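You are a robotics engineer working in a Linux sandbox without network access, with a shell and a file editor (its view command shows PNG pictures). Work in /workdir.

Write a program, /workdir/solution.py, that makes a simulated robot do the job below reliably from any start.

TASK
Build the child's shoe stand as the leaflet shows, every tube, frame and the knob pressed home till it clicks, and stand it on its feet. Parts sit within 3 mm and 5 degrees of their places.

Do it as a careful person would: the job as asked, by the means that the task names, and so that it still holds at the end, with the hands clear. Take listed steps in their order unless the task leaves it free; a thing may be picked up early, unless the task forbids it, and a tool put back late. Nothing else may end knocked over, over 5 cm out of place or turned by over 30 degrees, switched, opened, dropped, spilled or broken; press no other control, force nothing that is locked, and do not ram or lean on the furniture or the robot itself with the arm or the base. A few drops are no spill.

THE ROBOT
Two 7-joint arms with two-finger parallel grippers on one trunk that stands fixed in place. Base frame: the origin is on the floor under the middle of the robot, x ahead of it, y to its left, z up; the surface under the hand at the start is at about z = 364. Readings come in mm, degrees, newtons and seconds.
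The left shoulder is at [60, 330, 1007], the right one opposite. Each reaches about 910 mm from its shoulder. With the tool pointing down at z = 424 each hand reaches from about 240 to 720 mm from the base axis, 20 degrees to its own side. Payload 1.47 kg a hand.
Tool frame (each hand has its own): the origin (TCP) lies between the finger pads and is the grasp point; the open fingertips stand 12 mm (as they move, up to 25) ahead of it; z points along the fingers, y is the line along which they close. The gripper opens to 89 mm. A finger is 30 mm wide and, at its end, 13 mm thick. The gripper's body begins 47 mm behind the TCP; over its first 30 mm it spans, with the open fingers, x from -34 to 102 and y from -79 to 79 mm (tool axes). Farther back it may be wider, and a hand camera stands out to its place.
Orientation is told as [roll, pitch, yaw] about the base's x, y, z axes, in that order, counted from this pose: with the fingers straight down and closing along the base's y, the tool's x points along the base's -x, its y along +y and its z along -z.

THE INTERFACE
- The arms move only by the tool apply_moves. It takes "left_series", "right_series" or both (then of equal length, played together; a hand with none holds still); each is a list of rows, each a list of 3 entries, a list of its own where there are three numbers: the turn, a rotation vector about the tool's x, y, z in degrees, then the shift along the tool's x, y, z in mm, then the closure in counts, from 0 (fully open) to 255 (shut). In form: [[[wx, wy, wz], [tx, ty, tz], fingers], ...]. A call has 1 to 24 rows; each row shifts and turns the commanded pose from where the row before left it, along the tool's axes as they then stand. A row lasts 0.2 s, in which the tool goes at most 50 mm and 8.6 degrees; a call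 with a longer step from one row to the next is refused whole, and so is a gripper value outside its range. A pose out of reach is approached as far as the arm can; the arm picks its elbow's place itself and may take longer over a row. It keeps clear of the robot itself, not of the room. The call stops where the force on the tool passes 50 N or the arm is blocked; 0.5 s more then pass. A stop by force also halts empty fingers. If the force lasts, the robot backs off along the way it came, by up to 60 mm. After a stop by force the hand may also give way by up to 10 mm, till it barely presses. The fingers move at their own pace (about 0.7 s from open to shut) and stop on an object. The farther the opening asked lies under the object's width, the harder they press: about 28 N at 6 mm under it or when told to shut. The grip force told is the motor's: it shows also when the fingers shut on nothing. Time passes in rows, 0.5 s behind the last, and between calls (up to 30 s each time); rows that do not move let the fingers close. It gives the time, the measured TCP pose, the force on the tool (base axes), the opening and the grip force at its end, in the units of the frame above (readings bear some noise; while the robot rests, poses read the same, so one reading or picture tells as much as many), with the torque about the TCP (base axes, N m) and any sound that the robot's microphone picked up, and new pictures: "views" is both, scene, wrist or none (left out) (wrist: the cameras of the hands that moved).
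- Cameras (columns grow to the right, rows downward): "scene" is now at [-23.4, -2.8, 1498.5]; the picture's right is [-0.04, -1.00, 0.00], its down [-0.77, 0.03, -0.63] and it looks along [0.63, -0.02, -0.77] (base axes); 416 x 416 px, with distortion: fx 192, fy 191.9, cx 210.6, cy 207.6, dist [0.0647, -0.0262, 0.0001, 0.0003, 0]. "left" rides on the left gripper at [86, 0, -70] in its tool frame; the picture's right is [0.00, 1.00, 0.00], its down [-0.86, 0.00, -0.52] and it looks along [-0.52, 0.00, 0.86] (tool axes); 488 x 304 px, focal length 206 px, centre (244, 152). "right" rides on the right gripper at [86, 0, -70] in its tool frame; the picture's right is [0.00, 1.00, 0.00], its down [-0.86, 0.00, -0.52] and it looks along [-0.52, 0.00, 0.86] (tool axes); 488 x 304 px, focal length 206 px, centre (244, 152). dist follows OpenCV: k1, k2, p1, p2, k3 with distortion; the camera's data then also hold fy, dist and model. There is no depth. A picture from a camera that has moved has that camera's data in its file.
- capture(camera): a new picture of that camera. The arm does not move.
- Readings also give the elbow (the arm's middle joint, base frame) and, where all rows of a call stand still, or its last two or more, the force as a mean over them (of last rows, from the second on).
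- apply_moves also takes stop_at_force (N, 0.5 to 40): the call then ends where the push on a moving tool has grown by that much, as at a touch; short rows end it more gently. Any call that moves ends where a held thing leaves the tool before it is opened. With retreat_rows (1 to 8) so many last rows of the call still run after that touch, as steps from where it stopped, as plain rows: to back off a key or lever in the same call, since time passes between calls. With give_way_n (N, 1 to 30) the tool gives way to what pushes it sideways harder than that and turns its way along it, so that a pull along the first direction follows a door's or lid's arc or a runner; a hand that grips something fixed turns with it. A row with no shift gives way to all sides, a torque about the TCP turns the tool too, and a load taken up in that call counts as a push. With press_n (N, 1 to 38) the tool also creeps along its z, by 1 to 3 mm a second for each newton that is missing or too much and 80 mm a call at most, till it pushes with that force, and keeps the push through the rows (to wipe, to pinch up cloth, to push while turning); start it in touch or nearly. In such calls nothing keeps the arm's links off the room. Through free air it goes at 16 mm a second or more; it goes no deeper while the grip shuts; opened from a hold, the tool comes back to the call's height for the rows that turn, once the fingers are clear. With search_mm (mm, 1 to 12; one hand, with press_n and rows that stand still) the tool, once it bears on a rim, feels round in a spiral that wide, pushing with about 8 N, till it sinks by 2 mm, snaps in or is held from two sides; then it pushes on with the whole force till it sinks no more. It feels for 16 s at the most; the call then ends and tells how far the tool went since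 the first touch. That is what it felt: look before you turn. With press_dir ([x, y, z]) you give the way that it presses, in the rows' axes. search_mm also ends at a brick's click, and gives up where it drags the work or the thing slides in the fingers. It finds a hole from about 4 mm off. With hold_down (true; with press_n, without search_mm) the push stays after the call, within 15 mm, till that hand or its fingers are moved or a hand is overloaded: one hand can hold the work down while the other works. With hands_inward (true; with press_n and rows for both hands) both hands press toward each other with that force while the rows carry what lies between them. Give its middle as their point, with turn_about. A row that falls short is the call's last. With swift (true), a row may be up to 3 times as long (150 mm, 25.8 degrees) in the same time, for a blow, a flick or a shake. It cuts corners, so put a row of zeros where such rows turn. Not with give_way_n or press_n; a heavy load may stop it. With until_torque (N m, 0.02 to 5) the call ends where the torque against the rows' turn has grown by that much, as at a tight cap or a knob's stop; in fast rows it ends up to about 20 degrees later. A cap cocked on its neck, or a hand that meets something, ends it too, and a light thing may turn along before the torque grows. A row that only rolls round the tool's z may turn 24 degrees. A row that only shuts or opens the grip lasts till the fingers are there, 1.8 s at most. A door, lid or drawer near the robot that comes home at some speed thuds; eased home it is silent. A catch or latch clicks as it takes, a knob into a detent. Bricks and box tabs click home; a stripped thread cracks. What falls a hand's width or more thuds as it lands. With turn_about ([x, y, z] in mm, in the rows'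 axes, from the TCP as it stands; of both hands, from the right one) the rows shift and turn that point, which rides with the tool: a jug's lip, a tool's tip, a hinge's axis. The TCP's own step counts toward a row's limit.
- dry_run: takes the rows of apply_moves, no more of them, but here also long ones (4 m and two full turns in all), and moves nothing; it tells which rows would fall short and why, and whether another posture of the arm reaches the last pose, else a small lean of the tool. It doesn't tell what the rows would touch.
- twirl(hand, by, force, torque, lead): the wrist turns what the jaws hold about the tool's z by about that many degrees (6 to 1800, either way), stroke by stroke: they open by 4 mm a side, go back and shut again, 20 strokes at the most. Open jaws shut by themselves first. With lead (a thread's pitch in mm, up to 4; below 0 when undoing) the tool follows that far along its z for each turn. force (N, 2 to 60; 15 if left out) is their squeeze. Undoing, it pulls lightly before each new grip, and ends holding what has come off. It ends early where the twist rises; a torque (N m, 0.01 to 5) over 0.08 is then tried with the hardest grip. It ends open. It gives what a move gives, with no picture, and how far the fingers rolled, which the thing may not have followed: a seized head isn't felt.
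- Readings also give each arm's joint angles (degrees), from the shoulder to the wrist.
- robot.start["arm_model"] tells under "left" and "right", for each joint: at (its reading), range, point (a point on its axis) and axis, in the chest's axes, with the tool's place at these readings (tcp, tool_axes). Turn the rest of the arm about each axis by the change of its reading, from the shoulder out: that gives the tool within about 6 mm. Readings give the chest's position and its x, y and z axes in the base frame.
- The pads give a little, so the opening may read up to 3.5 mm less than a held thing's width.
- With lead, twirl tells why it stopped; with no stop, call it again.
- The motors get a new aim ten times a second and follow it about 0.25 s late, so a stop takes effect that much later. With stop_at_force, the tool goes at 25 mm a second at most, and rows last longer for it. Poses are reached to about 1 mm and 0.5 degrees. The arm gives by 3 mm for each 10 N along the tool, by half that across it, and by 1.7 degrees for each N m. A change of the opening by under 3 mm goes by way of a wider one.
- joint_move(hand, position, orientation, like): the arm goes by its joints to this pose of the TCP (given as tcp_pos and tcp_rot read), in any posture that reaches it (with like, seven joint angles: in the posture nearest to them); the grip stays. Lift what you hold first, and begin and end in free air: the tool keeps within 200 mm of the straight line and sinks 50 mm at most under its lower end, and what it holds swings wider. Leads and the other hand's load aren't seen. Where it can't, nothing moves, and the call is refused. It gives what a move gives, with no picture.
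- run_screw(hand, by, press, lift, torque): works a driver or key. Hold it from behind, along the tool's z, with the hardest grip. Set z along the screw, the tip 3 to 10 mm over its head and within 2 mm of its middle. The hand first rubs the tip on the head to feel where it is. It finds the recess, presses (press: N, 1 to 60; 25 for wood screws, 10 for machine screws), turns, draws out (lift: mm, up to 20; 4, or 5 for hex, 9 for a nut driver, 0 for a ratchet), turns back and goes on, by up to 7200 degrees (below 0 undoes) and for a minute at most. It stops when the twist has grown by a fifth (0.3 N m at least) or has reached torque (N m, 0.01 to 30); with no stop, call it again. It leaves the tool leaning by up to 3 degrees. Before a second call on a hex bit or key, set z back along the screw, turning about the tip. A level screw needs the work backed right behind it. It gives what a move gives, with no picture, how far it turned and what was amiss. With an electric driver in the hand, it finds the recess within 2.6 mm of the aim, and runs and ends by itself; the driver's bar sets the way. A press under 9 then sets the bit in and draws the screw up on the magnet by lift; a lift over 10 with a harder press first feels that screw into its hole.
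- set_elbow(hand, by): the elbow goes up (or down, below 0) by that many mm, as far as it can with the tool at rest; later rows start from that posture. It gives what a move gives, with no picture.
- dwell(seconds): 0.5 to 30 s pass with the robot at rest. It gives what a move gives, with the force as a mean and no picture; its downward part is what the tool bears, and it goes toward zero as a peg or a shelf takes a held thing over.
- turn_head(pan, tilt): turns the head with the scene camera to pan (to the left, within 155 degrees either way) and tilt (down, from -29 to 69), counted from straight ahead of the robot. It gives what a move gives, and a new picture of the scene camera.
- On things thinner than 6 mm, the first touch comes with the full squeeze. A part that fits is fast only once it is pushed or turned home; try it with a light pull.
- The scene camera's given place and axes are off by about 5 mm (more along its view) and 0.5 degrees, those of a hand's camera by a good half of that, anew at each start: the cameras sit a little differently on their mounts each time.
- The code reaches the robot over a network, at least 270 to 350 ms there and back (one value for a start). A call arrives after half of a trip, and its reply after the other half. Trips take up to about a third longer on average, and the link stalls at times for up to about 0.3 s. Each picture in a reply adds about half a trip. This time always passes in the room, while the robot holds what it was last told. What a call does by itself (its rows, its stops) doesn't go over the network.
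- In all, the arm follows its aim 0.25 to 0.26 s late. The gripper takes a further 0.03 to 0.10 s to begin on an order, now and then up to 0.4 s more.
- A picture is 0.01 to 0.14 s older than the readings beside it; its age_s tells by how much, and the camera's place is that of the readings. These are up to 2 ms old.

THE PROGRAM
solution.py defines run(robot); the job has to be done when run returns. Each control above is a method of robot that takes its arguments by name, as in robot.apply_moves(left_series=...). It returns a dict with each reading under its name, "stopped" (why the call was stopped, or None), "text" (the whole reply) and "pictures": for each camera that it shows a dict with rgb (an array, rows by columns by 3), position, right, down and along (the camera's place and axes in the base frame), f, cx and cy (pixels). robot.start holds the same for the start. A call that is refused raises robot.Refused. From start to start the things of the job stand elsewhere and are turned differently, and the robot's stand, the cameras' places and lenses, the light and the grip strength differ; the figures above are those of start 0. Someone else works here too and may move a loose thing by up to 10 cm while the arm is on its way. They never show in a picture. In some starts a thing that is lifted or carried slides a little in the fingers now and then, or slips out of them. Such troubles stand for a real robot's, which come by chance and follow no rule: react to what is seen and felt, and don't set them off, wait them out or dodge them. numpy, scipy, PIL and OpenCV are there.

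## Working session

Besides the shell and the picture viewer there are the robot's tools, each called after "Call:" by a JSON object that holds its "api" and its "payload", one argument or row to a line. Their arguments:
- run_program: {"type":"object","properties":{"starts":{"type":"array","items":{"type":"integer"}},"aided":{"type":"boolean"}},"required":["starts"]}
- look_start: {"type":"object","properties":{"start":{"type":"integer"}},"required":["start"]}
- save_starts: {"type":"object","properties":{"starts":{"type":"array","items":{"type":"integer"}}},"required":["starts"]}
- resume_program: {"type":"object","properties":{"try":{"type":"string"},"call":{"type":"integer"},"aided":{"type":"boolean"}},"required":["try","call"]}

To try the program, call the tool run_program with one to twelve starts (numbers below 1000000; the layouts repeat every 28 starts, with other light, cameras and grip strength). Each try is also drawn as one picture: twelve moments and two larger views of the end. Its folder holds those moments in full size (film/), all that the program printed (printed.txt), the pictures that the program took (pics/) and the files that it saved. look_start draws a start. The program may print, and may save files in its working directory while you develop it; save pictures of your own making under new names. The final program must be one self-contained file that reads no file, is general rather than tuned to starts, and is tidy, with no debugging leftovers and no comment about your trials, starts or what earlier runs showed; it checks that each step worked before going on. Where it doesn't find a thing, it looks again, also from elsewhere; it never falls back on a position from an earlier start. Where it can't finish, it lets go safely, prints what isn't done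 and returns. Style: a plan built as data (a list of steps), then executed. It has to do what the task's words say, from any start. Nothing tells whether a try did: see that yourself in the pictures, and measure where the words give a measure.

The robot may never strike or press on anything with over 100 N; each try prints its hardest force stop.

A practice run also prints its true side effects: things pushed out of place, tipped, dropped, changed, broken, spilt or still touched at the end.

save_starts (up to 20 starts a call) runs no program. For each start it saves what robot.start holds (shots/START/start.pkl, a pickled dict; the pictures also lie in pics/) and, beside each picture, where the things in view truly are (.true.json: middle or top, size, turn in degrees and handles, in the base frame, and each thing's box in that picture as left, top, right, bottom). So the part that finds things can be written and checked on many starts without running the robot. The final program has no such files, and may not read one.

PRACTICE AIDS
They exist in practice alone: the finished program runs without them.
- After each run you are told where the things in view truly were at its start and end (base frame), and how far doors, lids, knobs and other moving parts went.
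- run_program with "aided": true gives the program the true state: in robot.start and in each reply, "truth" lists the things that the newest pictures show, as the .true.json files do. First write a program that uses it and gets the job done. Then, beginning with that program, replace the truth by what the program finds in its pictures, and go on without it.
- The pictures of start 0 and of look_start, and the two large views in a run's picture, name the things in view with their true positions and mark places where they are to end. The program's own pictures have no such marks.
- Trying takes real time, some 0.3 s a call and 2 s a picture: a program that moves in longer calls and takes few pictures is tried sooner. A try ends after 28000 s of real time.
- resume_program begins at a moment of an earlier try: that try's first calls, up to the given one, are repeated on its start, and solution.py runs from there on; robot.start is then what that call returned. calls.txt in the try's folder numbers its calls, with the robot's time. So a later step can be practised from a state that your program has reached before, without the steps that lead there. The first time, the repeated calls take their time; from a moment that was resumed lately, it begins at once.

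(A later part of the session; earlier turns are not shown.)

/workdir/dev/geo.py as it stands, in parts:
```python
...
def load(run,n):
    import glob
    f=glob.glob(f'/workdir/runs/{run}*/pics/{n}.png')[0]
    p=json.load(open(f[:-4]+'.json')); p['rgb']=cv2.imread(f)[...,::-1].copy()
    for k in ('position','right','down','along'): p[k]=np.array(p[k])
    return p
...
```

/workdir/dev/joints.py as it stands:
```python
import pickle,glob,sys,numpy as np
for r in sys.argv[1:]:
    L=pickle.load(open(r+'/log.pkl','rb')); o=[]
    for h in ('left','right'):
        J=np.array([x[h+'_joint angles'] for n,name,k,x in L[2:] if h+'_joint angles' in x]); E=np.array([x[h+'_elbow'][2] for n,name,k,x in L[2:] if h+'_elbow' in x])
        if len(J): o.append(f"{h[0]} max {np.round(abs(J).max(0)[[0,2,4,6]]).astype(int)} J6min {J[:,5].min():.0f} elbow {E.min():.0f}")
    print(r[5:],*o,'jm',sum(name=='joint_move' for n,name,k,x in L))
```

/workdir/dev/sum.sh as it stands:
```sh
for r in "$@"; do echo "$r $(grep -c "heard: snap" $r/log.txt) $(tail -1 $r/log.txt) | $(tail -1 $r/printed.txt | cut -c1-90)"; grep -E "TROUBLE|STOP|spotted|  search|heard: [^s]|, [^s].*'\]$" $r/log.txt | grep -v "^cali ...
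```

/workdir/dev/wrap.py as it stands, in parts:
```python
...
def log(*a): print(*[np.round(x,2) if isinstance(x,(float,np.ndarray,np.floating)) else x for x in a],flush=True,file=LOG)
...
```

Call:
{"api": "run_program", "payload": {
  "starts": [1008,1009,1010,1011,1012,1013,1014,1015,1016,1017,50028,700048]
}}

```text
start 1008: the program ran to its end; ended at 395 s after 217 calls; force stops 0; side effects: none; picture: runs/019_start1008/film.png
truly, at the start (base frame, mm): blue side frame middle [671.0, 3.0, 750.0], turned -90.0 degrees; shelf tube middle [651.0, 175.0, 815.0], turned -88.0 degrees; shelf tube middle [650.0, 222.0, 815.0], turned -88.0 degrees; shelf tube middle [648.0, 269.0, 815.0], turned -88.0 degrees; shelf tube middle [647.0, 316.0, 815.0], turned -88.0 degrees; handrail tube middle [646.0, 363.0, 815.0], turned -88.0 degrees; white middle frame middle [820.0, 243.0, 755.0], turned -90.0 degrees; shelf tube middle [678.0, -177.0, 815.0], turned -95.0 degrees; shelf tube middle [674.0, -223.0, 815.0], turned -95.0 degrees; shelf tube middle [671.0, -270.0, 815.0], turned -95.0 degrees; shelf tube middle [667.0, -317.0, 815.0], turned -95.0 degrees; handrail tube middle [663.0, -364.0, 815.0], turned -95.0 degrees; red side frame middle [844.0, -315.0, 755.0], turned -101.0 degrees; hanging knob middle [600.0, -360.0, 782.0], turned -34.0 degrees
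truly, at the end (base frame, mm): blue side frame middle [648.0, -2.0, 750.0], turned 179.0 degrees; shelf tube middle [727.0, -51.0, 818.0], turned -150.0 degrees; shelf tube middle [729.0, 45.0, 818.0], turned -144.0 degrees; shelf tube middle [677.0, -41.0, 755.0], turned -144.0 degrees; shelf tube middle [612.0, -49.0, 818.0], turned -155.0 degrees; handrail tube middle [538.0, 0.0, 818.0], turned -125.0 degrees; white middle frame middle [648.0, -2.0, 891.0], turned 179.0 degrees; shelf tube middle [614.0, 47.0, 818.0], turned -25.0 degrees; shelf tube middle [729.0, 45.0, 964.0], turned -30.0 degrees; shelf tube middle [727.0, -51.0, 964.0], turned -36.0 degrees; shelf tube middle [614.0, 47.0, 964.0], turned -25.0 degrees; handrail tube middle [662.0, -364.0, 815.0], turned -95.0 degrees; red side frame middle [844.0, -315.0, 755.0], turned -101.0 degrees; hanging knob middle [599.0, -360.0, 782.0], turned -34.0 degrees; parts board middle [619.0, 268.0, 753.0], turned -88.0 degrees; parts board middle [640.0, -268.0, 753.0], turned -95.0 degrees
Stopped: no tube is left within reach. Not done: press the other upper shelf tube into the white frame; press a handrail tube into the white frame; press the red frame on; press the knob on; stand it on its feet.

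start 1009: the program ran to its end; ended at 524 s after 285 calls; force stops 0; side effects: none; picture: runs/019_start1009/film.png
truly, at the start (base frame, mm): blue side frame middle [631.0, -15.0, 750.0], turned -93.0 degrees; shelf tube middle [643.0, 203.0, 815.0], turned -84.0 degrees; shelf tube middle [638.0, 250.0, 815.0], turned -84.0 degrees; shelf tube middle [632.0, 297.0, 815.0], turned -84.0 degrees; shelf tube middle [627.0, 344.0, 815.0], turned -84.0 degrees; handrail tube middle [622.0, 390.0, 815.0], turned -84.0 degrees; white middle frame middle [791.0, 217.0, 755.0], turned -93.0 degrees; shelf tube middle [642.0, -192.0, 815.0], turned -75.0 degrees; shelf tube middle [654.0, -238.0, 815.0], turned -75.0 degrees; shelf tube middle [666.0, -283.0, 815.0], turned -75.0 degrees; shelf tube middle [678.0, -329.0, 815.0], turned -75.0 degrees; handrail tube middle [690.0, -374.0, 815.0], turned -75.0 degrees; red side frame middle [837.0, -237.0, 755.0], turned 95.0 degrees; hanging knob middle [610.0, -235.0, 782.0], turned 84.0 degrees; parts board middle [603.0, 294.0, 753.0], turned -84.0 degrees
truly, at the end (base frame, mm): blue side frame middle [569.0, -20.0, 865.0], turned 78.0 degrees; shelf tube middle [636.0, -70.0, 785.0], turned -91.0 degrees; shelf tube middle [638.0, 26.0, 785.0], turned -91.0 degrees; shelf tube middle [636.0, -70.0, 900.0], turned -91.0 degrees; shelf tube middle [638.0, 26.0, 900.0], turned -91.0 degrees; handrail tube middle [637.0, -22.0, 975.0], turned -91.0 degrees; white middle frame middle [710.0, -24.0, 865.0], turned -75.0 degrees; shelf tube middle [784.0, 23.0, 785.0], turned -91.0 degrees; handrail tube middle [783.0, -25.0, 975.0], turned -91.0 degrees; red side frame middle [856.0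, -27.0, 865.0], turned 49.0 degrees; parts board middle [603.0, 294.0, 753.0], turned -84.0 degrees; parts board middle [637.0, -291.0, 753.0], turned -75.0 degrees
The shoe stand is built and stands on its feet.

start 1010: the program ran to its end; ended at 537 s after 296 calls; force stops 0; side effects: none; picture: runs/019_start1010/film.png
truly, at the start (base frame, mm): blue side frame middle [695.0, -86.0, 750.0], turned -91.0 degrees; shelf tube middle [639.0, 90.0, 815.0], turned -85.0 degrees; shelf tube middle [635.0, 136.0, 815.0], turned -85.0 degrees; shelf tube middle [632.0, 183.0, 815.0], turned -85.0 degrees; shelf tube middle [628.0, 230.0, 815.0], turned -85.0 degrees; handrail tube middle [624.0, 277.0, 815.0], turned -85.0 degrees; white middle frame middle [848.0, 151.0, 755.0], turned -91.0 degrees; shelf tube middle [654.0, -268.0, 815.0], turned -85.0 degrees; shelf tube middle [658.0, -315.0, 815.0], turned -85.0 degrees; shelf tube middle [662.0, -362.0, 815.0], turned -85.0 degrees; shelf tube middle [665.0, -408.0, 815.0], turned -85.0 degrees; handrail tube middle [669.0, -455.0, 815.0], turned -85.0 degrees; red side frame middle [837.0, -329.0, 755.0], turned -91.0 degrees; hanging knob middle [617.0, -301.0, 782.0], turned 140.0 degrees
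truly, at the end (base frame, mm): blue side frame middle [573.0, -53.0, 865.0], turned 75.0 degrees; shelf tube middle [641.0, -101.0, 785.0], turned -90.0 degrees; shelf tube middle [641.0, -5.0, 785.0], turned -90.0 degrees; shelf tube middle [641.0, -101.0, 900.0], turned -90.0 degrees; shelf tube middle [641.0, -5.0, 900.0], turned -90.0 degrees; handrail tube middle [641.0, -53.0, 975.0], turned -90.0 degrees; white middle frame middle [714.0, -52.0, 865.0], turned 55.0 degrees; shelf tube middle [787.0, -4.0, 785.0], turned -90.0 degrees; shelf tube middle [787.0, -100.0, 785.0], turned -90.0 degrees; shelf tube middle [787.0, -4.0, 900.0], turned -90.0 degrees; handrail tube middle [787.0, -52.0, 975.0], turned -90.0 degrees; red side frame middle [860.0, -52.0, 865.0], turned -12.0 degrees; hanging knob middle [878.0, -52.0, 975.0], turned 90.0 degrees; parts board middle [631.0, -364.0, 753.0], turned -86.0 degrees
The shoe stand is built and stands on its feet.

start 1011: the program ran to its end; ended at 497 s after 279 calls; force stops 0; side effects: none; picture: runs/019_start1011/film.png
truly, at the start (base frame, mm): blue side frame middle [685.0, -9.0, 750.0], turned -3.0 degrees; shelf tube middle [626.0, 188.0, 815.0], turned -100.0 degrees; shelf tube middle [634.0, 234.0, 815.0], turned -100.0 degrees; shelf tube middle [643.0, 280.0, 815.0], turned -100.0 degrees; shelf tube middle [651.0, 326.0, 815.0], turned -100.0 degrees; handrail tube middle [660.0, 373.0, 815.0], turned -100.0 degrees; white middle frame middle [808.0, 245.0, 755.0], turned -90.0 degrees; shelf tube middle [669.0, -185.0, 815.0], turned -92.0 degrees; shelf tube middle [668.0, -232.0, 815.0], turned -92.0 degrees; shelf tube middle [666.0, -279.0, 815.0],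 turned -92.0 degrees; shelf tube middle [664.0, -326.0, 815.0], turned -92.0 degrees; handrail tube middle [662.0, -372.0, 815.0], turned -92.0 degrees; red side frame middle [857.0, -258.0, 755.0], turned -106.0 degrees; hanging knob middle [600.0, -192.0, 782.0], turned -137.0 degrees; parts board middle [636.0, -277.0, 753.0], turned -92.0 degrees
truly, at the end (base frame, mm): blue side frame middle [554.0, 12.0, 865.0], turned -77.0 degrees; shelf tube middle [622.0, -36.0, 785.0], turned -90.0 degrees; shelf tube middle [622.0, 60.0, 785.0], turned -90.0 degrees; shelf tube middle [622.0, -36.0, 900.0], turned -90.0 degrees; shelf tube middle [622.0, 60.0, 900.0], turned -90.0 degrees; handrail tube middle [622.0, 12.0, 975.0], turned -90.0 degrees; white middle frame middle [695.0, 12.0, 865.0], turned -67.0 degrees; shelf tube middle [768.0, -36.0, 785.0], turned -90.0 degrees; shelf tube middle [768.0, 60.0, 900.0], turned -90.0 degrees; shelf tube middle [768.0, -36.0, 900.0], turned -90.0 degrees; handrail tube middle [768.0, 12.0, 975.0], turned -90.0 degrees; red side frame middle [841.0, 11.0, 865.0], turned 50.0 degrees; hanging knob middle [860.0, 11.0, 975.0], turned -90.0 degrees; parts board middle [613.0, 286.0, 753.0], turned -100.0 degrees; parts board middle [636.0, -277.0, 753.0], turned -92.0 degrees
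The shoe stand is built and stands on its feet.

start 1012: the program ran to its end; ended at 388 s after 207 calls; force stops 0; side effects: none; picture: runs/019_start1012/film.png
truly, at the start (base frame, mm): blue side frame middle [687.0, -67.0, 750.0], turned -88.0 degrees; shelf tube middle [675.0, 154.0, 815.0], turned -86.0 degrees; shelf tube middle [671.0, 201.0, 815.0], turned -86.0 degrees; shelf tube middle [668.0, 247.0, 815.0], turned -86.0 degrees; shelf tube middle [664.0, 294.0, 815.0], turned -86.0 degrees; handrail tube middle [661.0, 341.0, 815.0], turned -86.0 degrees; white middle frame middle [828.0, 178.0, 755.0], turned -88.0 degrees; shelf tube middle [663.0, -245.0, 815.0], turned -92.0 degrees; shelf tube middle [661.0, -292.0, 815.0], turned -92.0 degrees; shelf tube middle [660.0, -339.0, 815.0], turned -92.0 degrees; shelf tube middle [658.0, -386.0, 815.0], turned -92.0 degrees; handrail tube middle [657.0, -432.0, 815.0], turned -92.0 degrees; red side frame middle [842.0, -302.0, 755.0], turned -88.0 degrees; hanging knob middle [603.0, -432.0, 782.0], turned 146.0 degrees; parts board middle [630.0, -338.0, 753.0], turned -92.0 degrees
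truly, at the end (base frame, mm): blue side frame middle [642.0, -26.0, 750.0], turned 180.0 degrees; shelf tube middle [722.0, -74.0, 818.0], turned -151.0 degrees; shelf tube middle [722.0, 22.0, 818.0], turned -144.0 degrees; shelf tube middle [607.0, -74.0, 818.0], turned -159.0 degrees; shelf tube middle [607.0, 22.0, 818.0], turned -150.0 degrees; handrail tube middle [532.0, -26.0, 818.0], turned -120.0 degrees; white middle frame middle [642.0, -26.0, 891.0], turned 180.0 degrees; shelf tube middle [722.0, 22.0, 964.0], turned -32.0 degrees; shelf tube middle [661.0, -293.0, 815.0], turned -86.0 degrees; shelf tube middle [722.0, -74.0, 964.0], turned -35.0 degrees; shelf tube middle [607.0, 22.0, 964.0], turned -28.0 degrees; handrail tube middle [655.0, -434.0, 815.0], turned -91.0 degrees; red side frame middle [842.0, -302.0, 755.0], turned -88.0 degrees; hanging knob middle [602.0, -432.0, 782.0], turned 145.0 degrees; parts board middle [629.0, -339.0, 753.0], turned -92.0 degrees
Stopped: no tube is left within reach. Not done: press the other upper shelf tube into the white frame; press a handrail tube into the white frame; press the red frame on; press the knob on; stand it on its feet.

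start 1013: the program ran to its end; ended at 503 s after 279 calls; force stops 0; side effects: none; picture: runs/019_start1013/film.png
truly, at the start (base frame, mm): blue side frame middle [675.0, -51.0, 750.0], turned -93.0 degrees; shelf tube middle [648.0, 134.0, 815.0], turned -84.0 degrees; shelf tube middle [643.0, 181.0, 815.0], turned -84.0 degrees; shelf tube middle [639.0, 228.0, 815.0], turned -84.0 degrees; shelf tube middle [634.0, 274.0, 815.0], turned -84.0 degrees; handrail tube middle [629.0, 321.0, 815.0], turned -84.0 degrees; white middle frame middle [835.0, 181.0, 755.0], turned -93.0 degrees; shelf tube middle [660.0, -231.0, 815.0], turned -90.0 degrees; shelf tube middle [660.0, -278.0, 815.0], turned -90.0 degrees; shelf tube middle [660.0, -325.0, 815.0], turned -90.0 degrees; shelf tube middle [660.0, -372.0, 815.0], turned -90.0 degrees; handrail tube middle [660.0, -419.0, 815.0], turned -90.0 degrees; red side frame middle [826.0, -342.0, 755.0], turned 71.0 degrees; hanging knob middle [597.0, -419.0, 782.0], turned 46.0 degrees; parts board middle [609.0, 225.0, 753.0], turned -84.0 degrees; parts board middle [630.0, -325.0, 753.0], turned -90.0 degrees
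truly, at the end (base frame, mm): blue side frame middle [572.0, -24.0, 865.0], turned 79.0 degrees; shelf tube middle [641.0, -72.0, 785.0], turned -90.0 degrees; shelf tube middle [640.0, 24.0, 785.0], turned -90.0 degrees; handrail tube middle [640.0, -24.0, 975.0], turned -90.0 degrees; white middle frame middle [713.0, -23.0, 865.0], turned 74.0 degrees; shelf tube middle [786.0, 25.0, 785.0], turned -90.0 degrees; shelf tube middle [787.0, -71.0, 785.0], turned -90.0 degrees; red side frame middle [859.0, -23.0, 865.0], turned -66.0 degrees; parts board middle [630.0, -325.0, 753.0], turned -90.0 degrees
The shoe stand is built and stands on its feet.

start 1014: the program ran to its end; ended at 518 s after 291 calls; force stops 0; side effects: none; picture: runs/019_start1014/film.png
truly, at the start (base frame, mm): blue side frame middle [673.0, 6.0, 750.0], turned -90.0 degrees; shelf tube middle [662.0, 183.0, 815.0], turned -92.0 degrees; shelf tube middle [664.0, 229.0, 815.0], turned -92.0 degrees; shelf tube middle [666.0, 276.0, 815.0], turned -92.0 degrees; shelf tube middle [668.0, 323.0, 815.0], turned -92.0 degrees; handrail tube middle [670.0, 370.0, 815.0], turned -92.0 degrees; white middle frame middle [820.0, 247.0, 755.0], turned -90.0 degrees; shelf tube middle [660.0, -181.0, 815.0], turned -90.0 degrees; shelf tube middle [660.0, -228.0, 815.0], turned -90.0 degrees; shelf tube middle [660.0, -275.0, 815.0], turned -90.0 degrees; shelf tube middle [660.0, -322.0, 815.0], turned -90.0 degrees; handrail tube middle [660.0, -369.0, 815.0], turned -90.0 degrees; red side frame middle [823.0, -233.0, 755.0], turned -90.0 degrees; hanging knob middle [591.0, -298.0, 782.0], turned 74.0 degrees; parts board middle [636.0, 278.0, 753.0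], turned -92.0 degrees
truly, at the end (base frame, mm): blue side frame middle [564.0, -1.0, 865.0], turned -142.0 degrees; shelf tube middle [632.0, -49.0, 785.0], turned -90.0 degrees; shelf tube middle [633.0, 47.0, 785.0], turned -90.0 degrees; shelf tube middle [632.0, -49.0, 900.0], turned -90.0 degrees; shelf tube middle [633.0, 47.0, 900.0], turned -90.0 degrees; handrail tube middle [633.0, -1.0, 975.0], turned -90.0 degrees; white middle frame middle [706.0, -1.0, 865.0], turned -119.0 degrees; shelf tube middle [779.0, 47.0, 785.0], turned -90.0 degrees; shelf tube middle [779.0, -49.0, 785.0], turned -90.0 degrees; handrail tube middle [779.0, -1.0, 975.0], turned -90.0 degrees; red side frame middle [851.0, -2.0, 865.0], turned 104.0 degrees; parts board middle [636.0, 278.0, 753.0], turned -92.0 degrees; parts board middle [630.0, -275.0, 753.0], turned -90.0 degrees
The shoe stand is built and stands on its feet.

start 1015: the program ran to its end; ended at 600 s after 343 calls; force stops 0; side effects: none; picture: runs/019_start1015/film.png
truly, at the start (base frame, mm): blue side frame middle [677.0, -9.0, 750.0], turned -87.0 degrees; shelf tube middle [622.0, 177.0, 815.0], turned -96.0 degrees; shelf tube middle [626.0, 223.0, 815.0], turned -96.0 degrees; shelf tube middle [631.0, 270.0, 815.0], turned -96.0 degrees; shelf tube middle [636.0, 317.0, 815.0], turned -96.0 degrees; handrail tube middle [641.0, 364.0, 815.0], turned -96.0 degrees; white middle frame middle [817.0, 309.0, 755.0], turned 102.0 degrees; shelf tube middle [660.0, -181.0, 815.0], turned -90.0 degrees; shelf tube middle [660.0, -228.0, 815.0], turned -90.0 degrees; shelf tube middle [660.0, -275.0, 815.0], turned -90.0 degrees; shelf tube middle [660.0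, -322.0, 815.0], turned -90.0 degrees; handrail tube middle [660.0, -369.0, 815.0], turned -90.0 degrees; red side frame middle [840.0, -350.0, 755.0], turned -96.0 degrees; hanging knob middle [606.0, -272.0, 782.0], turned -4.0 degrees
truly, at the end (base frame, mm): blue side frame middle [633.0, -4.0, 750.0], turned 178.0 degrees; shelf tube middle [711.0, -55.0, 818.0], turned -151.0 degrees; shelf tube middle [715.0, 41.0, 818.0], turned -145.0 degrees; shelf tube middle [596.0, -50.0, 818.0], turned -157.0 degrees; shelf tube middle [600.0, 46.0, 818.0], turned -150.0 degrees; handrail tube middle [523.0, 1.0, 818.0], turned -128.0 degrees; white middle frame middle [633.0, -4.0, 891.0], turned 178.0 degrees; shelf tube middle [715.0, 41.0, 964.0], turned -31.0 degrees; shelf tube middle [711.0, -55.0, 964.0], turned -41.0 degrees; shelf tube middle [600.0, 46.0, 964.0], turned -24.0 degrees; shelf tube middle [596.0, -50.0, 964.0], turned -38.0 degrees; handrail tube middle [523.0, 1.0, 964.0], turned -60.0 degrees; red side frame middle [633.0, -4.0, 1037.0], turned 178.0 degrees; hanging knob middle [606.0, -272.0, 782.0], turned -3.0 degrees; parts board middle [602.0, 273.0, 753.0], turned -96.0 degrees; parts board middle [630.0, -275.0, 753.0], turned -90.0 degrees
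Stopped: the red frame did not click home. Not done: press the red frame on; press the knob on; stand it on its feet.

start 1016: the program ran to its end; ended at 537 s after 302 calls; force stops 0; side effects: none; picture: runs/019_start1016/film.png
truly, at the start (base frame, mm): blue side frame middle [617.0, 24.0, 750.0], turned 88.0 degrees; shelf tube middle [624.0, 200.0, 815.0], turned -98.0 degrees; shelf tube middle [630.0, 247.0, 815.0], turned -98.0 degrees; shelf tube middle [637.0, 293.0, 815.0], turned -98.0 degrees; shelf tube middle [644.0, 340.0, 815.0], turned -98.0 degrees; handrail tube middle [651.0, 386.0, 815.0], turned -98.0 degrees; white middle frame middle [840.0, 191.0, 755.0], turned 97.0 degrees; shelf tube middle [660.0, -168.0, 815.0], turned -85.0 degrees; shelf tube middle [664.0, -215.0, 815.0], turned -85.0 degrees; shelf tube middle [668.0, -262.0, 815.0], turned -85.0 degrees; shelf tube middle [672.0, -309.0, 815.0], turned -85.0 degrees; handrail tube middle [676.0, -355.0, 815.0], turned -85.0 degrees; red side frame middle [808.0, -235.0, 755.0], turned -90.0 degrees; hanging knob middle [628.0, -258.0, 782.0], turned -179.0 degrees
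truly, at the end (base frame, mm): blue side frame middle [571.0, -24.0, 865.0], turned 85.0 degrees; shelf tube middle [645.0, -62.0, 785.0], turned -82.0 degrees; shelf tube middle [632.0, 33.0, 785.0], turned -82.0 degrees; shelf tube middle [645.0, -62.0, 900.0], turned -82.0 degrees; shelf tube middle [632.0, 33.0, 900.0], turned -82.0 degrees; handrail tube middle [639.0, -14.0, 975.0], turned -82.0 degrees; white middle frame middle [711.0, -4.0, 865.0], turned 20.0 degrees; shelf tube middle [777.0, 53.0, 785.0], turned -82.0 degrees; shelf tube middle [790.0, -42.0, 785.0], turned -82.0 degrees; shelf tube middle [777.0, 53.0, 900.0], turned -82.0 degrees; shelf tube middle [790.0, -42.0, 900.0], turned -82.0 degrees; handrail tube middle [784.0, 6.0, 975.0], turned -82.0 degrees; red side frame middle [856.0, 16.0, 865.0], turned -36.0 degrees; hanging knob middle [874.0, 18.0, 975.0], turned -82.0 degrees; parts board middle [607.0, 299.0, 753.0], turned -98.0 degrees; parts board middle [638.0, -265.0, 753.0], turned -85.0 degrees
The shoe stand is built and stands on its feet.

start 1017: the program ran to its end; ended at 536 s after 296 calls; force stops 0; side effects: none; picture: runs/019_start1017/film.png
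truly, at the start (base frame, mm): blue side frame middle [691.0, -96.0, 750.0], turned -88.0 degrees; shelf tube middle [658.0, 83.0, 815.0], turned -91.0 degrees; shelf tube middle [659.0, 130.0, 815.0], turned -91.0 degrees; shelf tube middle [660.0, 177.0, 815.0], turned -91.0 degrees; shelf tube middle [661.0, 224.0, 815.0], turned -91.0 degrees; handrail tube middle [662.0, 271.0, 815.0], turned -91.0 degrees; white middle frame middle [830.0, 150.0, 755.0], turned -88.0 degrees; shelf tube middle [673.0, -270.0, 815.0], turned -92.0 degrees; shelf tube middle [671.0, -317.0, 815.0], turned -92.0 degrees; shelf tube middle [669.0, -364.0, 815.0], turned -92.0 degrees; shelf tube middle [668.0, -411.0, 815.0], turned -92.0 degrees; handrail tube middle [666.0, -458.0, 815.0], turned -92.0 degrees; red side frame middle [847.0, -330.0, 755.0], turned -88.0 degrees; hanging knob middle [621.0, -302.0, 782.0], turned -141.0 degrees; parts board middle [630.0, 177.0, 753.0], turned -91.0 degrees
truly, at the end (base frame, mm): blue side frame middle [572.0, -53.0, 865.0], turned 74.0 degrees; shelf tube middle [640.0, -102.0, 785.0], turned -91.0 degrees; shelf tube middle [641.0, -6.0, 785.0], turned -91.0 degrees; shelf tube middle [640.0, -102.0, 900.0], turned -91.0 degrees; shelf tube middle [641.0, -6.0, 900.0], turned -91.0 degrees; handrail tube middle [640.0, -53.0, 975.0], turned -91.0 degrees; white middle frame middle [713.0, -55.0, 865.0], turned -60.0 degrees; shelf tube middle [787.0, -7.0, 785.0], turned -91.0 degrees; shelf tube middle [786.0, -103.0, 785.0], turned -91.0 degrees; shelf tube middle [787.0, -7.0, 900.0], turned -91.0 degrees; shelf tube middle [786.0, -103.0, 900.0], turned -91.0 degrees; handrail tube middle [786.0, -55.0, 975.0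], turned -91.0 degrees; red side frame middle [859.0, -56.0, 865.0], turned -11.0 degrees; hanging knob middle [878.0, -57.0, 975.0], turned -91.0 degrees; parts board middle [639.0, -364.0, 753.0], turned -92.0 degrees
The shoe stand is built and stands on its feet.

start 50028: the program ran to its end; ended at 795 s after 411 calls; force stops 0; side effects: none; picture: runs/019_start50028/film.png
truly, at the start (base frame, mm): blue side frame middle [655.0, 101.0, 750.0], turned -89.0 degrees; shelf tube middle [648.0, 276.0, 815.0], turned -90.0 degrees; shelf tube middle [648.0, 323.0, 815.0], turned -90.0 degrees; shelf tube middle [649.0, 370.0, 815.0], turned -90.0 degrees; shelf tube middle [649.0, 417.0, 815.0], turned -90.0 degrees; handrail tube middle [649.0, 464.0, 815.0], turned -90.0 degrees; white middle frame middle [784.0, 482.0, 755.0], turned -92.0 degrees; shelf tube middle [671.0, -77.0, 815.0], turned -91.0 degrees; shelf tube middle [671.0, -124.0, 815.0], turned -91.0 degrees; shelf tube middle [670.0, -171.0, 815.0], turned -91.0 degrees; shelf tube middle [670.0, -218.0, 815.0], turned -91.0 degrees; handrail tube middle [670.0, -265.0, 815.0], turned -91.0 degrees; red side frame middle [808.0, -135.0, 755.0], turned -89.0 degrees; hanging knob middle [603.0, -143.0, 782.0], turned -24.0 degrees; parts board middle [619.0, 370.0, 753.0], turned -90.0 degrees
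truly, at the end (base frame, mm): blue side frame middle [590.0, 42.0, 750.0], turned -179.0 degrees; shelf tube middle [670.0, -5.0, 818.0], turned -146.0 degrees; shelf tube middle [669.0, 91.0, 818.0], turned -134.0 degrees; shelf tube middle [556.0, -7.0, 818.0], turned -146.0 degrees; handrail tube middle [480.0, 39.0, 818.0], turned -101.0 degrees; white middle frame middle [590.0, 42.0, 891.0], turned -179.0 degrees; shelf tube middle [668.0, 91.0, 964.0], turned -73.0 degrees; shelf tube middle [671.0, -5.0, 964.0], turned -28.0 degrees; shelf tube middle [554.0, 89.0, 964.0], turned -17.0 degrees; shelf tube middle [556.0, -7.0, 964.0], turned -23.0 degrees; handrail tube middle [480.0, 39.0, 964.0], turned -47.0 degrees; red side frame middle [590.0, 42.0, 1037.0], turned -179.0 degrees; hanging knob middle [479.0, 39.0, 1057.0], turned 1.0 degrees; parts board middle [619.0, 369.0, 753.0], turned -91.0 degrees
Stopped: the knob did not click home. Not done: press the knob on; stand it on its feet.

start 700048: the program ran to its end; ended at 515 s after 273 calls; force stops 0; side effects: none; picture: runs/019_start700048/film.png
truly, at the start (base frame, mm): blue side frame middle [655.0, 101.0, 750.0], turned -89.0 degrees; shelf tube middle [648.0, 276.0, 815.0], turned -90.0 degrees; shelf tube middle [648.0, 323.0, 815.0], turned -90.0 degrees; shelf tube middle [649.0, 370.0, 815.0], turned -90.0 degrees; handrail tube middle [649.0, 464.0, 815.0], turned -90.0 degrees; white middle frame middle [784.0, 482.0, 755.0], turned -92.0 degrees; shelf tube middle [671.0, -77.0, 815.0], turned -91.0 degrees; shelf tube middle [671.0, -124.0, 815.0], turned -91.0 degrees; shelf tube middle [670.0, -171.0, 815.0], turned -91.0 degrees; shelf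 tube middle [670.0, -218.0, 815.0], turned -91.0 degrees; handrail tube middle [670.0, -265.0, 815.0], turned -91.0 degrees; red side frame middle [808.0, -135.0, 755.0], turned -89.0 degrees; hanging knob middle [603.0, -143.0, 782.0], turned -24.0 degrees; parts board middle [640.0, -171.0, 753.0], turned -91.0 degrees
truly, at the end (base frame, mm): blue side frame middle [567.0, 96.0, 865.0], turned -76.0 degrees; shelf tube middle [635.0, 144.0, 785.0], turned -90.0 degrees; shelf tube middle [635.0, 47.0, 900.0], turned -90.0 degrees; shelf tube middle [635.0, 143.0, 900.0], turned -90.0 degrees; handrail tube middle [635.0, 95.0, 975.0], turned -90.0 degrees; white middle frame middle [708.0, 95.0, 865.0], turned 67.0 degrees; shelf tube middle [782.0, 143.0, 785.0], turned -90.0 degrees; shelf tube middle [782.0, 143.0, 900.0], turned -90.0 degrees; shelf tube middle [782.0, 47.0, 900.0], turned -90.0 degrees; handrail tube middle [782.0, 96.0, 975.0], turned -90.0 degrees; red side frame middle [854.0, 95.0, 865.0], turned -16.0 degrees; hanging knob middle [873.0, 95.0, 975.0], turned -90.0 degrees; parts board middle [619.0, 370.0, 753.0], turned -90.0 degrees
The shoe stand is built and stands on its feet.
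```

```bash
cd /workdir; bash dev/sum.sh runs/019*; grep -h "unwind\|park trouble" runs/019*/log.txt | cut -c1-200 | head -20; python dev/joints.py runs/019* 2>&1 | tail -13
```

```text
runs/019_start1008 9 end 217 652 | Stopped: no tube is left within reach. Not done: press the other upper shelf tube into the
      TROUBLE 94 a shelf tube slipped from the fingers
      TROUBLE 215 no tube is left within reach
      TROUBLE 217 no tube is left within reach
      TROUBLE 217 no tube is left within reach
      TROUBLE 217 no tube is left within reach
runs/019_start1009 13 end 285 897 | The shoe stand is built and stands on its feet.
runs/019_start1010 13 end 296 919 | The shoe stand is built and stands on its feet.
runs/019_start1011 13 end 279 858 | The shoe stand is built and stands on its feet.
runs/019_start1012 9 end 207 631 | Stopped: no tube is left within reach. Not done: press the other upper shelf tube into the
      TROUBLE 172 a shelf tube slipped from the fingers
      TROUBLE 206 no tube is left within reach
      TROUBLE 207 no tube is left within reach
      TROUBLE 207 no tube is left within reach
      TROUBLE 207 no tube is left within reach
runs/019_start1013 13 end 279 837 | The shoe stand is built and stands on its feet.
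         spotted red 490 0.93 [-72.92 -33.91  -0.17]
runs/019_start1014 13 end 291 888 | The shoe stand is built and stands on its feet.
         spotted knob 36 1.0 [62.65  1.81 -0.  ]
runs/019_start1015 12 end 343 1075 | Stopped: the red frame did not click home. Not done: press the red frame on; press the kno
      TROUBLE 252 the right arm did not get there (out of reach)
      TROUBLE 276 the red frame did not click home
      TROUBLE 306 the red frame did not click home
      TROUBLE 337 the red frame did not click home
runs/019_start1016 13 end 302 920 | The shoe stand is built and stands on its feet.
runs/019_start1017 13 end 296 870 | The shoe stand is built and stands on its feet.
runs/019_start50028 12 end 411 1591 | Stopped: the knob did not click home. Not done: press the knob on; stand it on its feet.
         # 268 STOP stopped in row 3 (right hand): it sank and bears again, or is held from two sides; the commanded pose is now the measured one
        search [-3.25  2.41  1.45] [ 0.  -0.3  1.6] 0 ouch: [-3.1, 3.7, -10.6]
         # 277 STOP stopped in row 3 (right hand): it sank and bears again, or is held from two sides; the commanded pose is now the measured one
        search [-3.9   0.79  1.08] [ 1.  -0.6  1.4] 0 uch: [-4.9, -0.1, -10.6]
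         # 286 STOP stopped in row 3 (right hand): it sank and bears again, or is held from two sides; the commanded pose is now the measured one
        search [-5.23  0.99  0.56] [-0.8  0.   2.5] 0 ouch: [-4.0, 1.1, -10.7]
         # 294 STOP stopped in row 3 (right hand): it sank and bears again, or is held from two sides; the commanded pose is now the measured one
        search [-2.51  2.45 -0.35] [-0.5 -1.2  1.9] 0 ouch: [-1.2, 1.8, -10.4]
runs/019_start700048 13 end 273 852 | The shoe stand is built and stands on its feet.
019_start1008 l max [135 131 137 144] J6min -77 elbow 1113 r max [136 129 136 144] J6min -78 elbow 1169 jm 8
019_start1009 l max [136 163 138 146] J6min -78 elbow 1119 r max [135  86 144 172] J6min -74 elbow 1086 jm 9
019_start1010 l max [143 137 137 137] J6min 0 elbow 1081 r max [159 139  80 132] J6min -95 elbow 979 jm 9
019_start1011 l max [143 140 145 151] J6min -95 elbow 986 r max [136  81 138 146] J6min -78 elbow 1086 jm 10
019_start1012 l max [148 162 171 171] J6min -75 elbow 1087 r max [135  81 139 146] J6min -77 elbow 1130 jm 7
019_start1013 l max [134 163 162 162] J6min -75 elbow 1089 r max [134  95 145 151] J6min -95 elbow 967 jm 9
019_start1014 l max [136  82 139 146] J6min -78 elbow 1109 r max [134  83 138 145] J6min -95 elbow 975 jm 9
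019_start1015 l max [136 162 139 146] J6min -78 elbow 1100 r max [132  83 144 150] J6min -74 elbow 1087 jm 10
019_start1016 l max [135  79 137 144] J6min -78 elbow 1090 r max [141 136 137 145] J6min -93 elbow 947 jm 11
019_start1017 l max [146 140 133 133] J6min -0 elbow 1089 r max [ 46  40 175 175] J6min -68 elbow 1062 jm 9
019_start50028 l max [136 163 157 161] J6min -71 elbow 1141 r max [ 61  63 137 137] J6min 0 elbow 1029 jm 6
019_start700048 l max [ 88 163 139 176] J6min -29 elbow 1140 r max [ 84  60 133 133] J6min -0 elbow 1091 jm 8
```

```bash
cd /workdir && grep -n -A28 "== 13" runs/019_start1015/log.txt | cut -c1-220; echo; grep -A12 "== 14" runs/019_start50028/log.txt | cut -c1-220; cat dev/calls.py
```

```text
91:== 13 press the red frame on call 231 t 407.6 693
92-  review red 0.38 0.38 2.83
93-  review left 0.21 0.22 6.32
94-  review right 0.21 0.21 2.83
95-  plan right [-14.36 -78.    30.54] 180.0 25.0 5 [ 646.93   -6.98 1022.      0.     -0.   -178.36]
96-   see red 427 0.85 [-0.63 -0.32 -0.13]
97-  took red 12.2 [-0.92 -0.81 -0.01  0.45  0.1   0.11]
98-  in hand [-0.31 -0.41  0.64 -0.49 -0.19 -0.27] 356 0.97 12.2
99-  in hand [-2.41  0.41  3.13  0.35  3.07  0.17] 365 0.98 12.2
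100-   see white 95 0.85 [ 2.16 -7.43 -4.56]
101-   # 250 ['heard: snap']
102-  press 5 [-0.37  0.33 -1.68] [-1.  -0.6 -0.3] 12.2 1
103-TROUBLE 252 the right arm did not get there (out of reach)
104-  review left 0.21 0.21 2.83
105-  review right 0.21 0.21 2.83
106-  plan left [35.   -0.64 30.54] 90.0 25.0 4 [ 644.56    0.38 1022.      0.     -0.    177.08]
107-   see red 463 0.83 [ 0.41 -0.82  0.25]
108-  took red 11.9 [-1.72  1.28  0.7  -0.05  0.3   0.11]
109-  in hand [-0.69 -0.41 -0.41 -0.23  0.11  0.03] 469 0.82 11.9
110-  in hand [ 0.49 -0.93 -1.85 -0.98  0.5  -0.31] 172 0.98 11.9
111-   see red 369 0.65 [ 0.32 -0.44 -0.12]
112-  in hand [-0.51  0.82  1.89  0.45 -0.57  0.3 ] 463 0.81 11.9
113-   see red 460 0.8 [-0.01 -0.   -0.  ]
114-  in hand [ 0.01 -0.05  0.02  0.01 -0.    0.02] 467 0.82 11.9
115-   see red 466 0.81 [0.   0.01 0.  ]
116-  in hand [ 0.03 -0.04 -0.01 -0.02  0.04 -0.12] 454 0.79 11.9
117-   see red 455 0.79 [-0.  0. -0.]
118-  in hand [ 0.02  0.01  0.04 -0.09 -0.05  0.03] 456 0.8 11.9
119-   see red 461 0.8 [-0.01 -0.   -0.  ]

== 14 press the knob on call 252 t 430.2 764
   see knob 31 0.86 [ 0.2 -0.7 -0. ]
  took knob 27.9 [-0.86  0.71 -1.88 -0.36  0.   -0.12]
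   see red 450 0.91 [ 0.16 -0.3  -0.11]
  press 10 [ 0.35 -0.69 12.25] [0.2 0.  1.5] 26.8 0
   # 268 STOP stopped in row 3 (right hand): it sank and bears again, or is held from two sides; the commanded pose is now the measured one
  search [-3.25  2.41  1.45] [ 0.  -0.3  1.6] 0 ouch: [-3.1, 3.7, -10.6]
chest position: [0.0, -0.0, 1006.9]
chest axes: [[1.0, 0.0, 0.0], [0.0, 1.0, 0.0], [0.0, 0.0, 1.0]]
stopped in row 3 (right hand): it sank and bears again, or is held from two sides; the commanded pose is now the measured one
  press 20 [-2.75  2.41  0.95] [ 0.1 -0.4  2.3] 26.8 0
   see red 429 0.86 [ 3.08  7.38 -3.08]
  press 10 [ 1.    0.69 11.68] [-0.4  0.   0.7] 26.8 0
import pickle,sys,numpy as np,glob
run,a,b=sys.argv[1],int(sys.argv[2]),int(sys.argv[3])
L=pickle.load(open(glob.glob(f'/workdir/runs/{run}/log.pkl')[0],'rb'))
for n,name,k,r in L:
    if a<=n<=b:
        h='left' if 'left_series' in k or k.get('hand',k.get('camera'))=='left' else 'right'
        ex=[l[:230] for l in r['text'].split('\n') if ('short' in l or 'stopped' in l or 'heard' in l) and 'as much as was asked' not in l]
        if name=='capture':
            print(n,'capture',[(t['name'][:7],[round(x) for x in t['centre']],t.get('yaw')) for t in r.get('truth') or [] if any(w in t['name'] for w in sys.argv[4:])]); continue
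        f=lambda v:None if v is None else [round(x) for x in v]
        print(n,name[:5],h[0],len(k.get(h+'_series',[])),k.get('stop_at_force',''),'*' if r.get('stopped') else '',f(r.get(h+'_tcp_pos')),f(r.get(h+'_tcp_rot')),'F',f(r.get(h+'_force')),r.get(h+'_opening'),'J',f(r.get(h+'_joint angles')),*ex)
```

```bash
cd /workdir && python dev/calls.py 019_start1008 88 96 | cut -c1-260; python dev/calls.py 019_start1012 166 174 | cut -c1-260; python dev/calls.py 019_start1015 246 256 | cut -c1-260
```

```text
88 apply l 1   [649, 269, 921] [-1, 25, -149] F [1, 0, 0] 37.7 J [-23, 18, 36, 111, -42, 43, 71]
89 apply l 1   [649, 269, 923] [0, 25, -148] F [1, 1, 0] 37.7 J [-23, 18, 36, 112, -42, 41, 71]
90 apply l 10 4  [648, 270, 875] [0, 25, -148] F [0, 0, 0] 37.7 J [-21, 22, 32, 114, -49, 37, 77]
91 apply l 1   [648, 270, 875] [0, 25, -148] F [0, 0, 0] 12.7 J [-21, 22, 32, 114, -49, 37, 77]
92 apply l 4   [648, 269, 926] [0, 25, -148] F [0, 1, 0] 12.7 J [-22, 17, 35, 112, -41, 41, 70]
93 dry_r l 3   None None F None None J None
94 apply l 11   [611, -48, 923] [0, 25, 146] F [1, 0, 1] 0.0 J [-9, 38, 53, 98, -46, 39, 28]
95 capture []
96 apply l 1   [611, -48, 923] [0, 25, 146] F [0, 0, -1] 49.6 J [-9, 37, 53, 98, -46, 39, 28]
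166 dry_r r 3   None None F None None J None
167 apply r 15   [661, -292, 923] [0, 25, 148] F [0, 0, 0] 37.5 J [13, 16, -6, 112, -25, 35, 58]
168 capture []
169 apply r 1   [661, -291, 923] [0, 25, 149] F [0, -1, 0] 37.5 J [13, 16, -6, 111, -24, 36, 56]
170 apply r 11 4  [662, -291, 871] [0, 25, 149] F [0, 1, 1] 37.5 J [14, 21, -7, 113, -27, 29, 60]
171 apply r 1   [661, -291, 871] [0, 25, 149] F [0, 0, 1] 12.4 J [14, 21, -7, 113, -27, 29, 60]
172 apply r 4   [662, -290, 920] [0, 25, 149] F [0, -1, 0] 0.0 J [13, 16, -6, 111, -24, 35, 56]
173 capture []
174 apply r 1   [662, -290, 920] [0, 25, 149] F [0, 0, 0] 49.1 J [13, 16, -6, 111, -24, 35, 56]
246 capture []
247 apply r 1   [662, 79, 1072] [-1, 22, 177] F [0, -1, 0] 12.2 J [39, 45, 0, 41, -14, 77, 43]
248 apply r 1   [661, 78, 1074] [0, 22, 177] F [0, -1, -1] 12.2 J [39, 46, 0, 38, -14, 79, 42]
249 apply r 1   [662, 78, 1074] [-1, 22, 177] F [-1, 0, -1] 12.2 J [39, 45, 0, 41, -14, 77, 42]
250 apply r 9 5 * [661, 78, 1055] [-1, 22, 177] F [-1, -1, 0] 12.2 J [38, 42, 0, 49, -15, 72, 44] heard: snap
251 apply r 1   [661, 78, 1056] [-1, 22, 177] F [0, 1, 0] 32.3 J [38, 42, 0, 48, -15, 72, 43]
252 apply r 3   [661, 79, 1094] [-1, 22, 177] F [1, 0, 0] 32.3 J [39, 55, -1, 20, -14, 88, 40] right hand out of reach, approached as far as the arm can: row 2 (row 2: the arm is stretched; short by 9.0 mm and 0.0 degrees)
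253 apply r 15   [466, -479, 1100] [0, 20, 160] F [0, 1, 0] 32.3 J [17, -29, -29, 125, -19, 62, 15]
254 dry_r l 3   None None F None None J None
255 apply l 12   [374, 48, 1291] [0, 52, -180] F [-1, 0, 0] 32.5 J [18, -35, 27, 112, -23, 63, 50]
256 capture []
```

```bash
cd /workdir && python - <<'EOF'
import pickle
for run,ns in (('019_start1008',(94,)),('019_start1012',(172,)),('019_start50028',(267,268,269,270))):
    L={n:(name,k,r) for n,name,k,r in pickle.load(open(f'runs/{run}/log.pkl','rb'))}
    for n in ns:
        print(run,n,L[n][2]['clock']-L[n-2][2].get('clock',0)); print('\n'.join(l for l in L[n][2]['text'].split('\n') if not l.startswith(('chest','left_j','right_j','left_e','right_e')))[:900] if n in (94,172,268) else [l for l in L[n][2]['text'].split('\n') if 'right_tcp' in l or 'right_f' in l or 'heard' in l or 'stop' in l])
EOF
grep -A70 "== 14" runs/019_start50028/log.txt | grep -v "^chest\|^stopped\|STOP" | cut -c1-120 | sed -n 1,40p; python dev/calls.py 019_start50028 252 272 | cut -c1-150
```

```text
019_start1008 94 3.4000000000000057
clock: 177.0
left_tcp_pos: [610.9, -48.0, 922.9]
left_tcp_rot: [0.4, 24.8, 145.9]
left_force: [0.6, 0.4, 0.6]
left_ft_torque: [0.0, -0.02, 0.0]
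left_opening: 0.0
left_gripper_force: 23.2
right_tcp_pos: [469.8, -478.6, 1099.7]
right_tcp_rot: [-0.1, 20.0, 160.1]
right_force: [0.1, -0.7, 0.5]
right_ft_torque: [0.0, 0.0, 0.04]
right_opening: 88.7
right_gripper_force: 0.0
left joints allow a turn about the tool's z of: [210.0, -210.0]
head pan, tilt: [-0.9, 55.2]
019_start1012 172 3.3000000000000114
clock: 324.5
left_tcp_pos: [469.5, 480.9, 1100.8]
left_tcp_rot: [0.1, 19.9, -159.9]
left_force: [-0.1, 0.5, 0.2]
left_ft_torque: [-0.01, 0.0, 0.0]
left_opening: 32.5
left_gripper_force: 0.1
right_tcp_pos: [661.9, -290.0, 920.4]
right_tcp_rot: [0.1, 24.8, 148.7]
right_force: [-0.3, -0.6, -0.5]
right_ft_torque: [-0.01, 0.01, 0.03]
right_opening: 0.0
right_gripper_force: 22.5
right joints allow a turn about the tool's z of: [170.0, -240.0]
head pan, tilt: [-3.3, 42.8]
019_start50028 267 3.2999999999999545
['right_tcp_pos: [530.4, 87.9, 1084.8]', 'right_tcp_rot: [0.1, 20.3, -138.5]', 'right_force: [0.2, 0.0, 1.5]', 'right_ft_torque: [-0.01, -0.01, -0.04]', "stopped in row 7 (right hand): the force on the tool changed by as much as was asked; the commanded pose now lies on the row's line, as far along as the tool got"]
019_start50028 268 13.399999999999977
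clock: 465.5
left_tcp_pos: [471.4, 481.4, 1099.7]
left_tcp_rot: [0.1, 19.8, -159.8]
left_force: [0.2, 0.6, -0.6]
left_mean force: [-0.02, 0.0, 0.07]
left_ft_torque: [-0.02, -0.01, 0.0]
left_opening: 37.6
left_gripper_force: 0.1
right_tcp_pos: [526.8, 91.0, 1074.0]
right_tcp_rot: [-0.6, 20.9, -138.9]
right_force: [0.0, -0.3, 1.6]
right_mean force: [-0.58, 0.18, 7.3]
right_ft_torque: [0.01, 0.05, 0.01]
right_opening: 26.8
right_gripper_force: 27.1
right joints allow a turn about the tool's z of: [180.0, -180.0]
the right tool went since the first touch: [-3.1, 3.7, -10.6]
stopped in row 3 (right hand): it sank and bears again, or is held from two sides; the commanded pose is now the measured one
019_start50028 269 13.700000000000045
['right_tcp_pos: [527.3, 91.0, 1073.5]', 'right_tcp_rot: [-0.7, 21.5, -138.9]', 'right_force: [0.1, -0.4, 2.3]', 'right_ft_torque: [-0.01, 0.05, -0.01]', "stopped in row 9 (right hand): the force on the tool changed by as much as was asked; the commanded pose now lies on the row's line, as far along as the tool got"]
019_start50028 270 3.8000000000000114
['right_tcp_pos: [527.3, 90.6, 1094.9]', 'right_tcp_rot: [-0.6, 21.0, -138.8]', 'right_force: [-0.6, 0.6, 0.2]', 'right_ft_torque: [-0.01, -0.03, -0.01]']
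== 14 press the knob on call 252 t 430.2 764
   see knob 31 0.86 [ 0.2 -0.7 -0. ]
  took knob 27.9 [-0.86  0.71 -1.88 -0.36  0.   -0.12]
   see red 450 0.91 [ 0.16 -0.3  -0.11]
  press 10 [ 0.35 -0.69 12.25] [0.2 0.  1.5] 26.8 0
  search [-3.25  2.41  1.45] [ 0.  -0.3  1.6] 0 ouch: [-3.1, 3.7, -10.6]
  press 20 [-2.75  2.41  0.95] [ 0.1 -0.4  2.3] 26.8 0
   see red 429 0.86 [ 3.08  7.38 -3.08]
  press 10 [ 1.    0.69 11.68] [-0.4  0.   0.7] 26.8 0
  search [-3.9   0.79  1.08] [ 1.  -0.6  1.4] 0 uch: [-4.9, -0.1, -10.6]
  press 20 [-3.2   1.69  0.68] [-2.  -1.4  2.5] 26.8 0
   see red 441 0.88 [ 3.26 -0.85  2.4 ]
  press 10 [-1.03  0.09 11.76] [ 0.2 -0.6  0.9] 26.8 0
  search [-5.23  0.99  0.56] [-0.8  0.   2.5] 0 ouch: [-4.0, 1.1, -10.7]
  press 20 [-4.63  1.49  0.36] [-0.4 -0.1  2.2] 26.8 0
   see red 431 0.85 [ 5.6  -1.32  2.87]
  press 10 [-0.91  0.65 10.45] [-0.4  0.3  1.4] 26.8 0
  search [-2.51  2.45 -0.35] [-0.5 -1.2  1.9] 0 ouch: [-1.2, 1.8, -10.4]
  press 20 [-2.41  2.55 -0.65] [-0.7 -2.2  2.5] 26.8 0
TROUBLE 296 the knob did not click home
  recover knob 26.8 [ 514.86   81.79 1094.03  179.7   -20.4    41.5 ]
   see red 451 0.92 [ 2.97 -1.38  2.  ]
  press 10 [ 1.1  -0.46 10.82] [-0.5 -1.4  2.1] 26.8 0
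  search [-2.5   3.04 -0.18] [-0.8  1.   1.1] 0 ouch: [-3.8, 3.2, -10.7]
  press 20 [-2.6   3.24 -0.38] [-1.1 -0.7  1.8] 26.8 0
   see red 448 0.89 [ 4.    6.44 -2.44]
  press 10 [-0.6  -0.18 10.71] [-0.1 -0.4  1.8] 26.8 0
  search [ 2.3   0.32 -0.09] [ 0.1 -0.2  0.2] 0 touch: [2.9, 0.3, -10.7]
  press 20 [ 2.3   0.62 -0.19] [ 0.  -1.7  2.7] 26.8 0
   see red 441 0.9 [-1.37 -0.13  2.55]
  press 10 [ 0.43  0.74 10.94] [ 0.1 -0.3  1.2] 26.8 0
  search [0.83 1.64 0.04] [ 1.4 -0.2  1.6] 0 touch: [0.6, 1.1, -10.7]
  press 20 [ 1.03  2.04 -0.06] [ 0.5 -1.8  2.5] 26.8 0
   see red 441 0.89 [0.22 0.33 1.5 ]
  press 10 [-0.3  -0.11 10.77] [0.5 0.  2.3] 26.8 0
  search [-5.2   3.29 -0.13] [ 0.1 -0.4  1.5] 0 ouch: [-4.6, 3.6, -10.8]
  press 20 [-5.3   3.29 -0.33] [-1.2 -1.9  1.9] 26.8 0
TROUBLE 333 the knob did not click home
  recover knob 26.8 [ 508.05   70.27 1094.75  179.4   -20.6    41.5 ]
252 capture []
253 dry_r r 4   None None F None None J None
254 apply r 14   [600, -140, 850] [0, 20, -161] F [1, 1, 0] 55.3 J [28, 18, -8, 123, 7, 20, -5]
255 capture []
256 apply r 1   [600, -146, 850] [0, 20, -161] F [0, 1, 0] 55.3 J [27, 18, -8, 123, 7, 20, -5]
257 apply r 1   [601, -145, 849] [0, 20, -161] F [1, 0, 0] 55.3 J [28, 18, -9, 123, 6, 20, -4]
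258 apply r 11 4  [600, -145, 800] [0, 20, -161] F [0, 0, 1] 55.3 J [26, 24, -6, 124, 8, 13, -6]
259 apply r 1   [600, -146, 801] [0, 20, -161] F [0, 0, 0] 27.9 J [26, 24, -6, 124, 8, 13, -6]
260 apply r 3   [600, -147, 852] [0, 20, -161] F [0, 0, 0] 27.9 J [27, 17, -8, 123, 6, 20, -4]
261 dry_r r 4   None None F None None J None
262 apply r 14   [529, 89, 1115] [0, 20, -138] F [0, 0, 0] 26.8 J [44, 14, -3, 82, 1, 64, 0]
263 capture []
264 apply r 2   [530, 88, 1091] [1, 20, -138] F [0, 0, -1] 26.8 J [44, 14, -3, 85, 0, 60, 0]
265 apply r 1   [530, 90, 1090] [1, 20, -138] F [0, 0, 0] 26.8 J [44, 14, -3, 85, 0, 60, 0]
266 apply r 1   [531, 88, 1092] [0, 20, -139] F [0, 0, 0] 26.8 J [44, 14, -3, 85, 1, 61, 0]
267 apply r 11 10 * [530, 88, 1085] [0, 20, -138] F [0, 0, 2] 26.8 J [44, 14, -2, 87, 0, 59, 0]
268 apply r 3  * [527, 91, 1074] [-1, 21, -139] F [0, 0, 2] 26.8 J [43, 13, -2, 90, 1, 56, 0] stopped in row 3 (right hand): it sank and bears again, 
269 apply r 9 20 * [527, 91, 1074] [-1, 22, -139] F [0, 0, 2] 26.8 J [43, 13, -1, 91, 1, 55, 0]
270 apply r 2   [527, 91, 1095] [-1, 21, -139] F [-1, 1, 0] 26.8 J [43, 13, -1, 86, 1, 59, 0]
271 apply r 3   [530, 89, 1116] [1, 20, -138] F [0, 0, 1] 26.8 J [43, 15, -1, 80, -1, 65, 1]
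272 capture []
```

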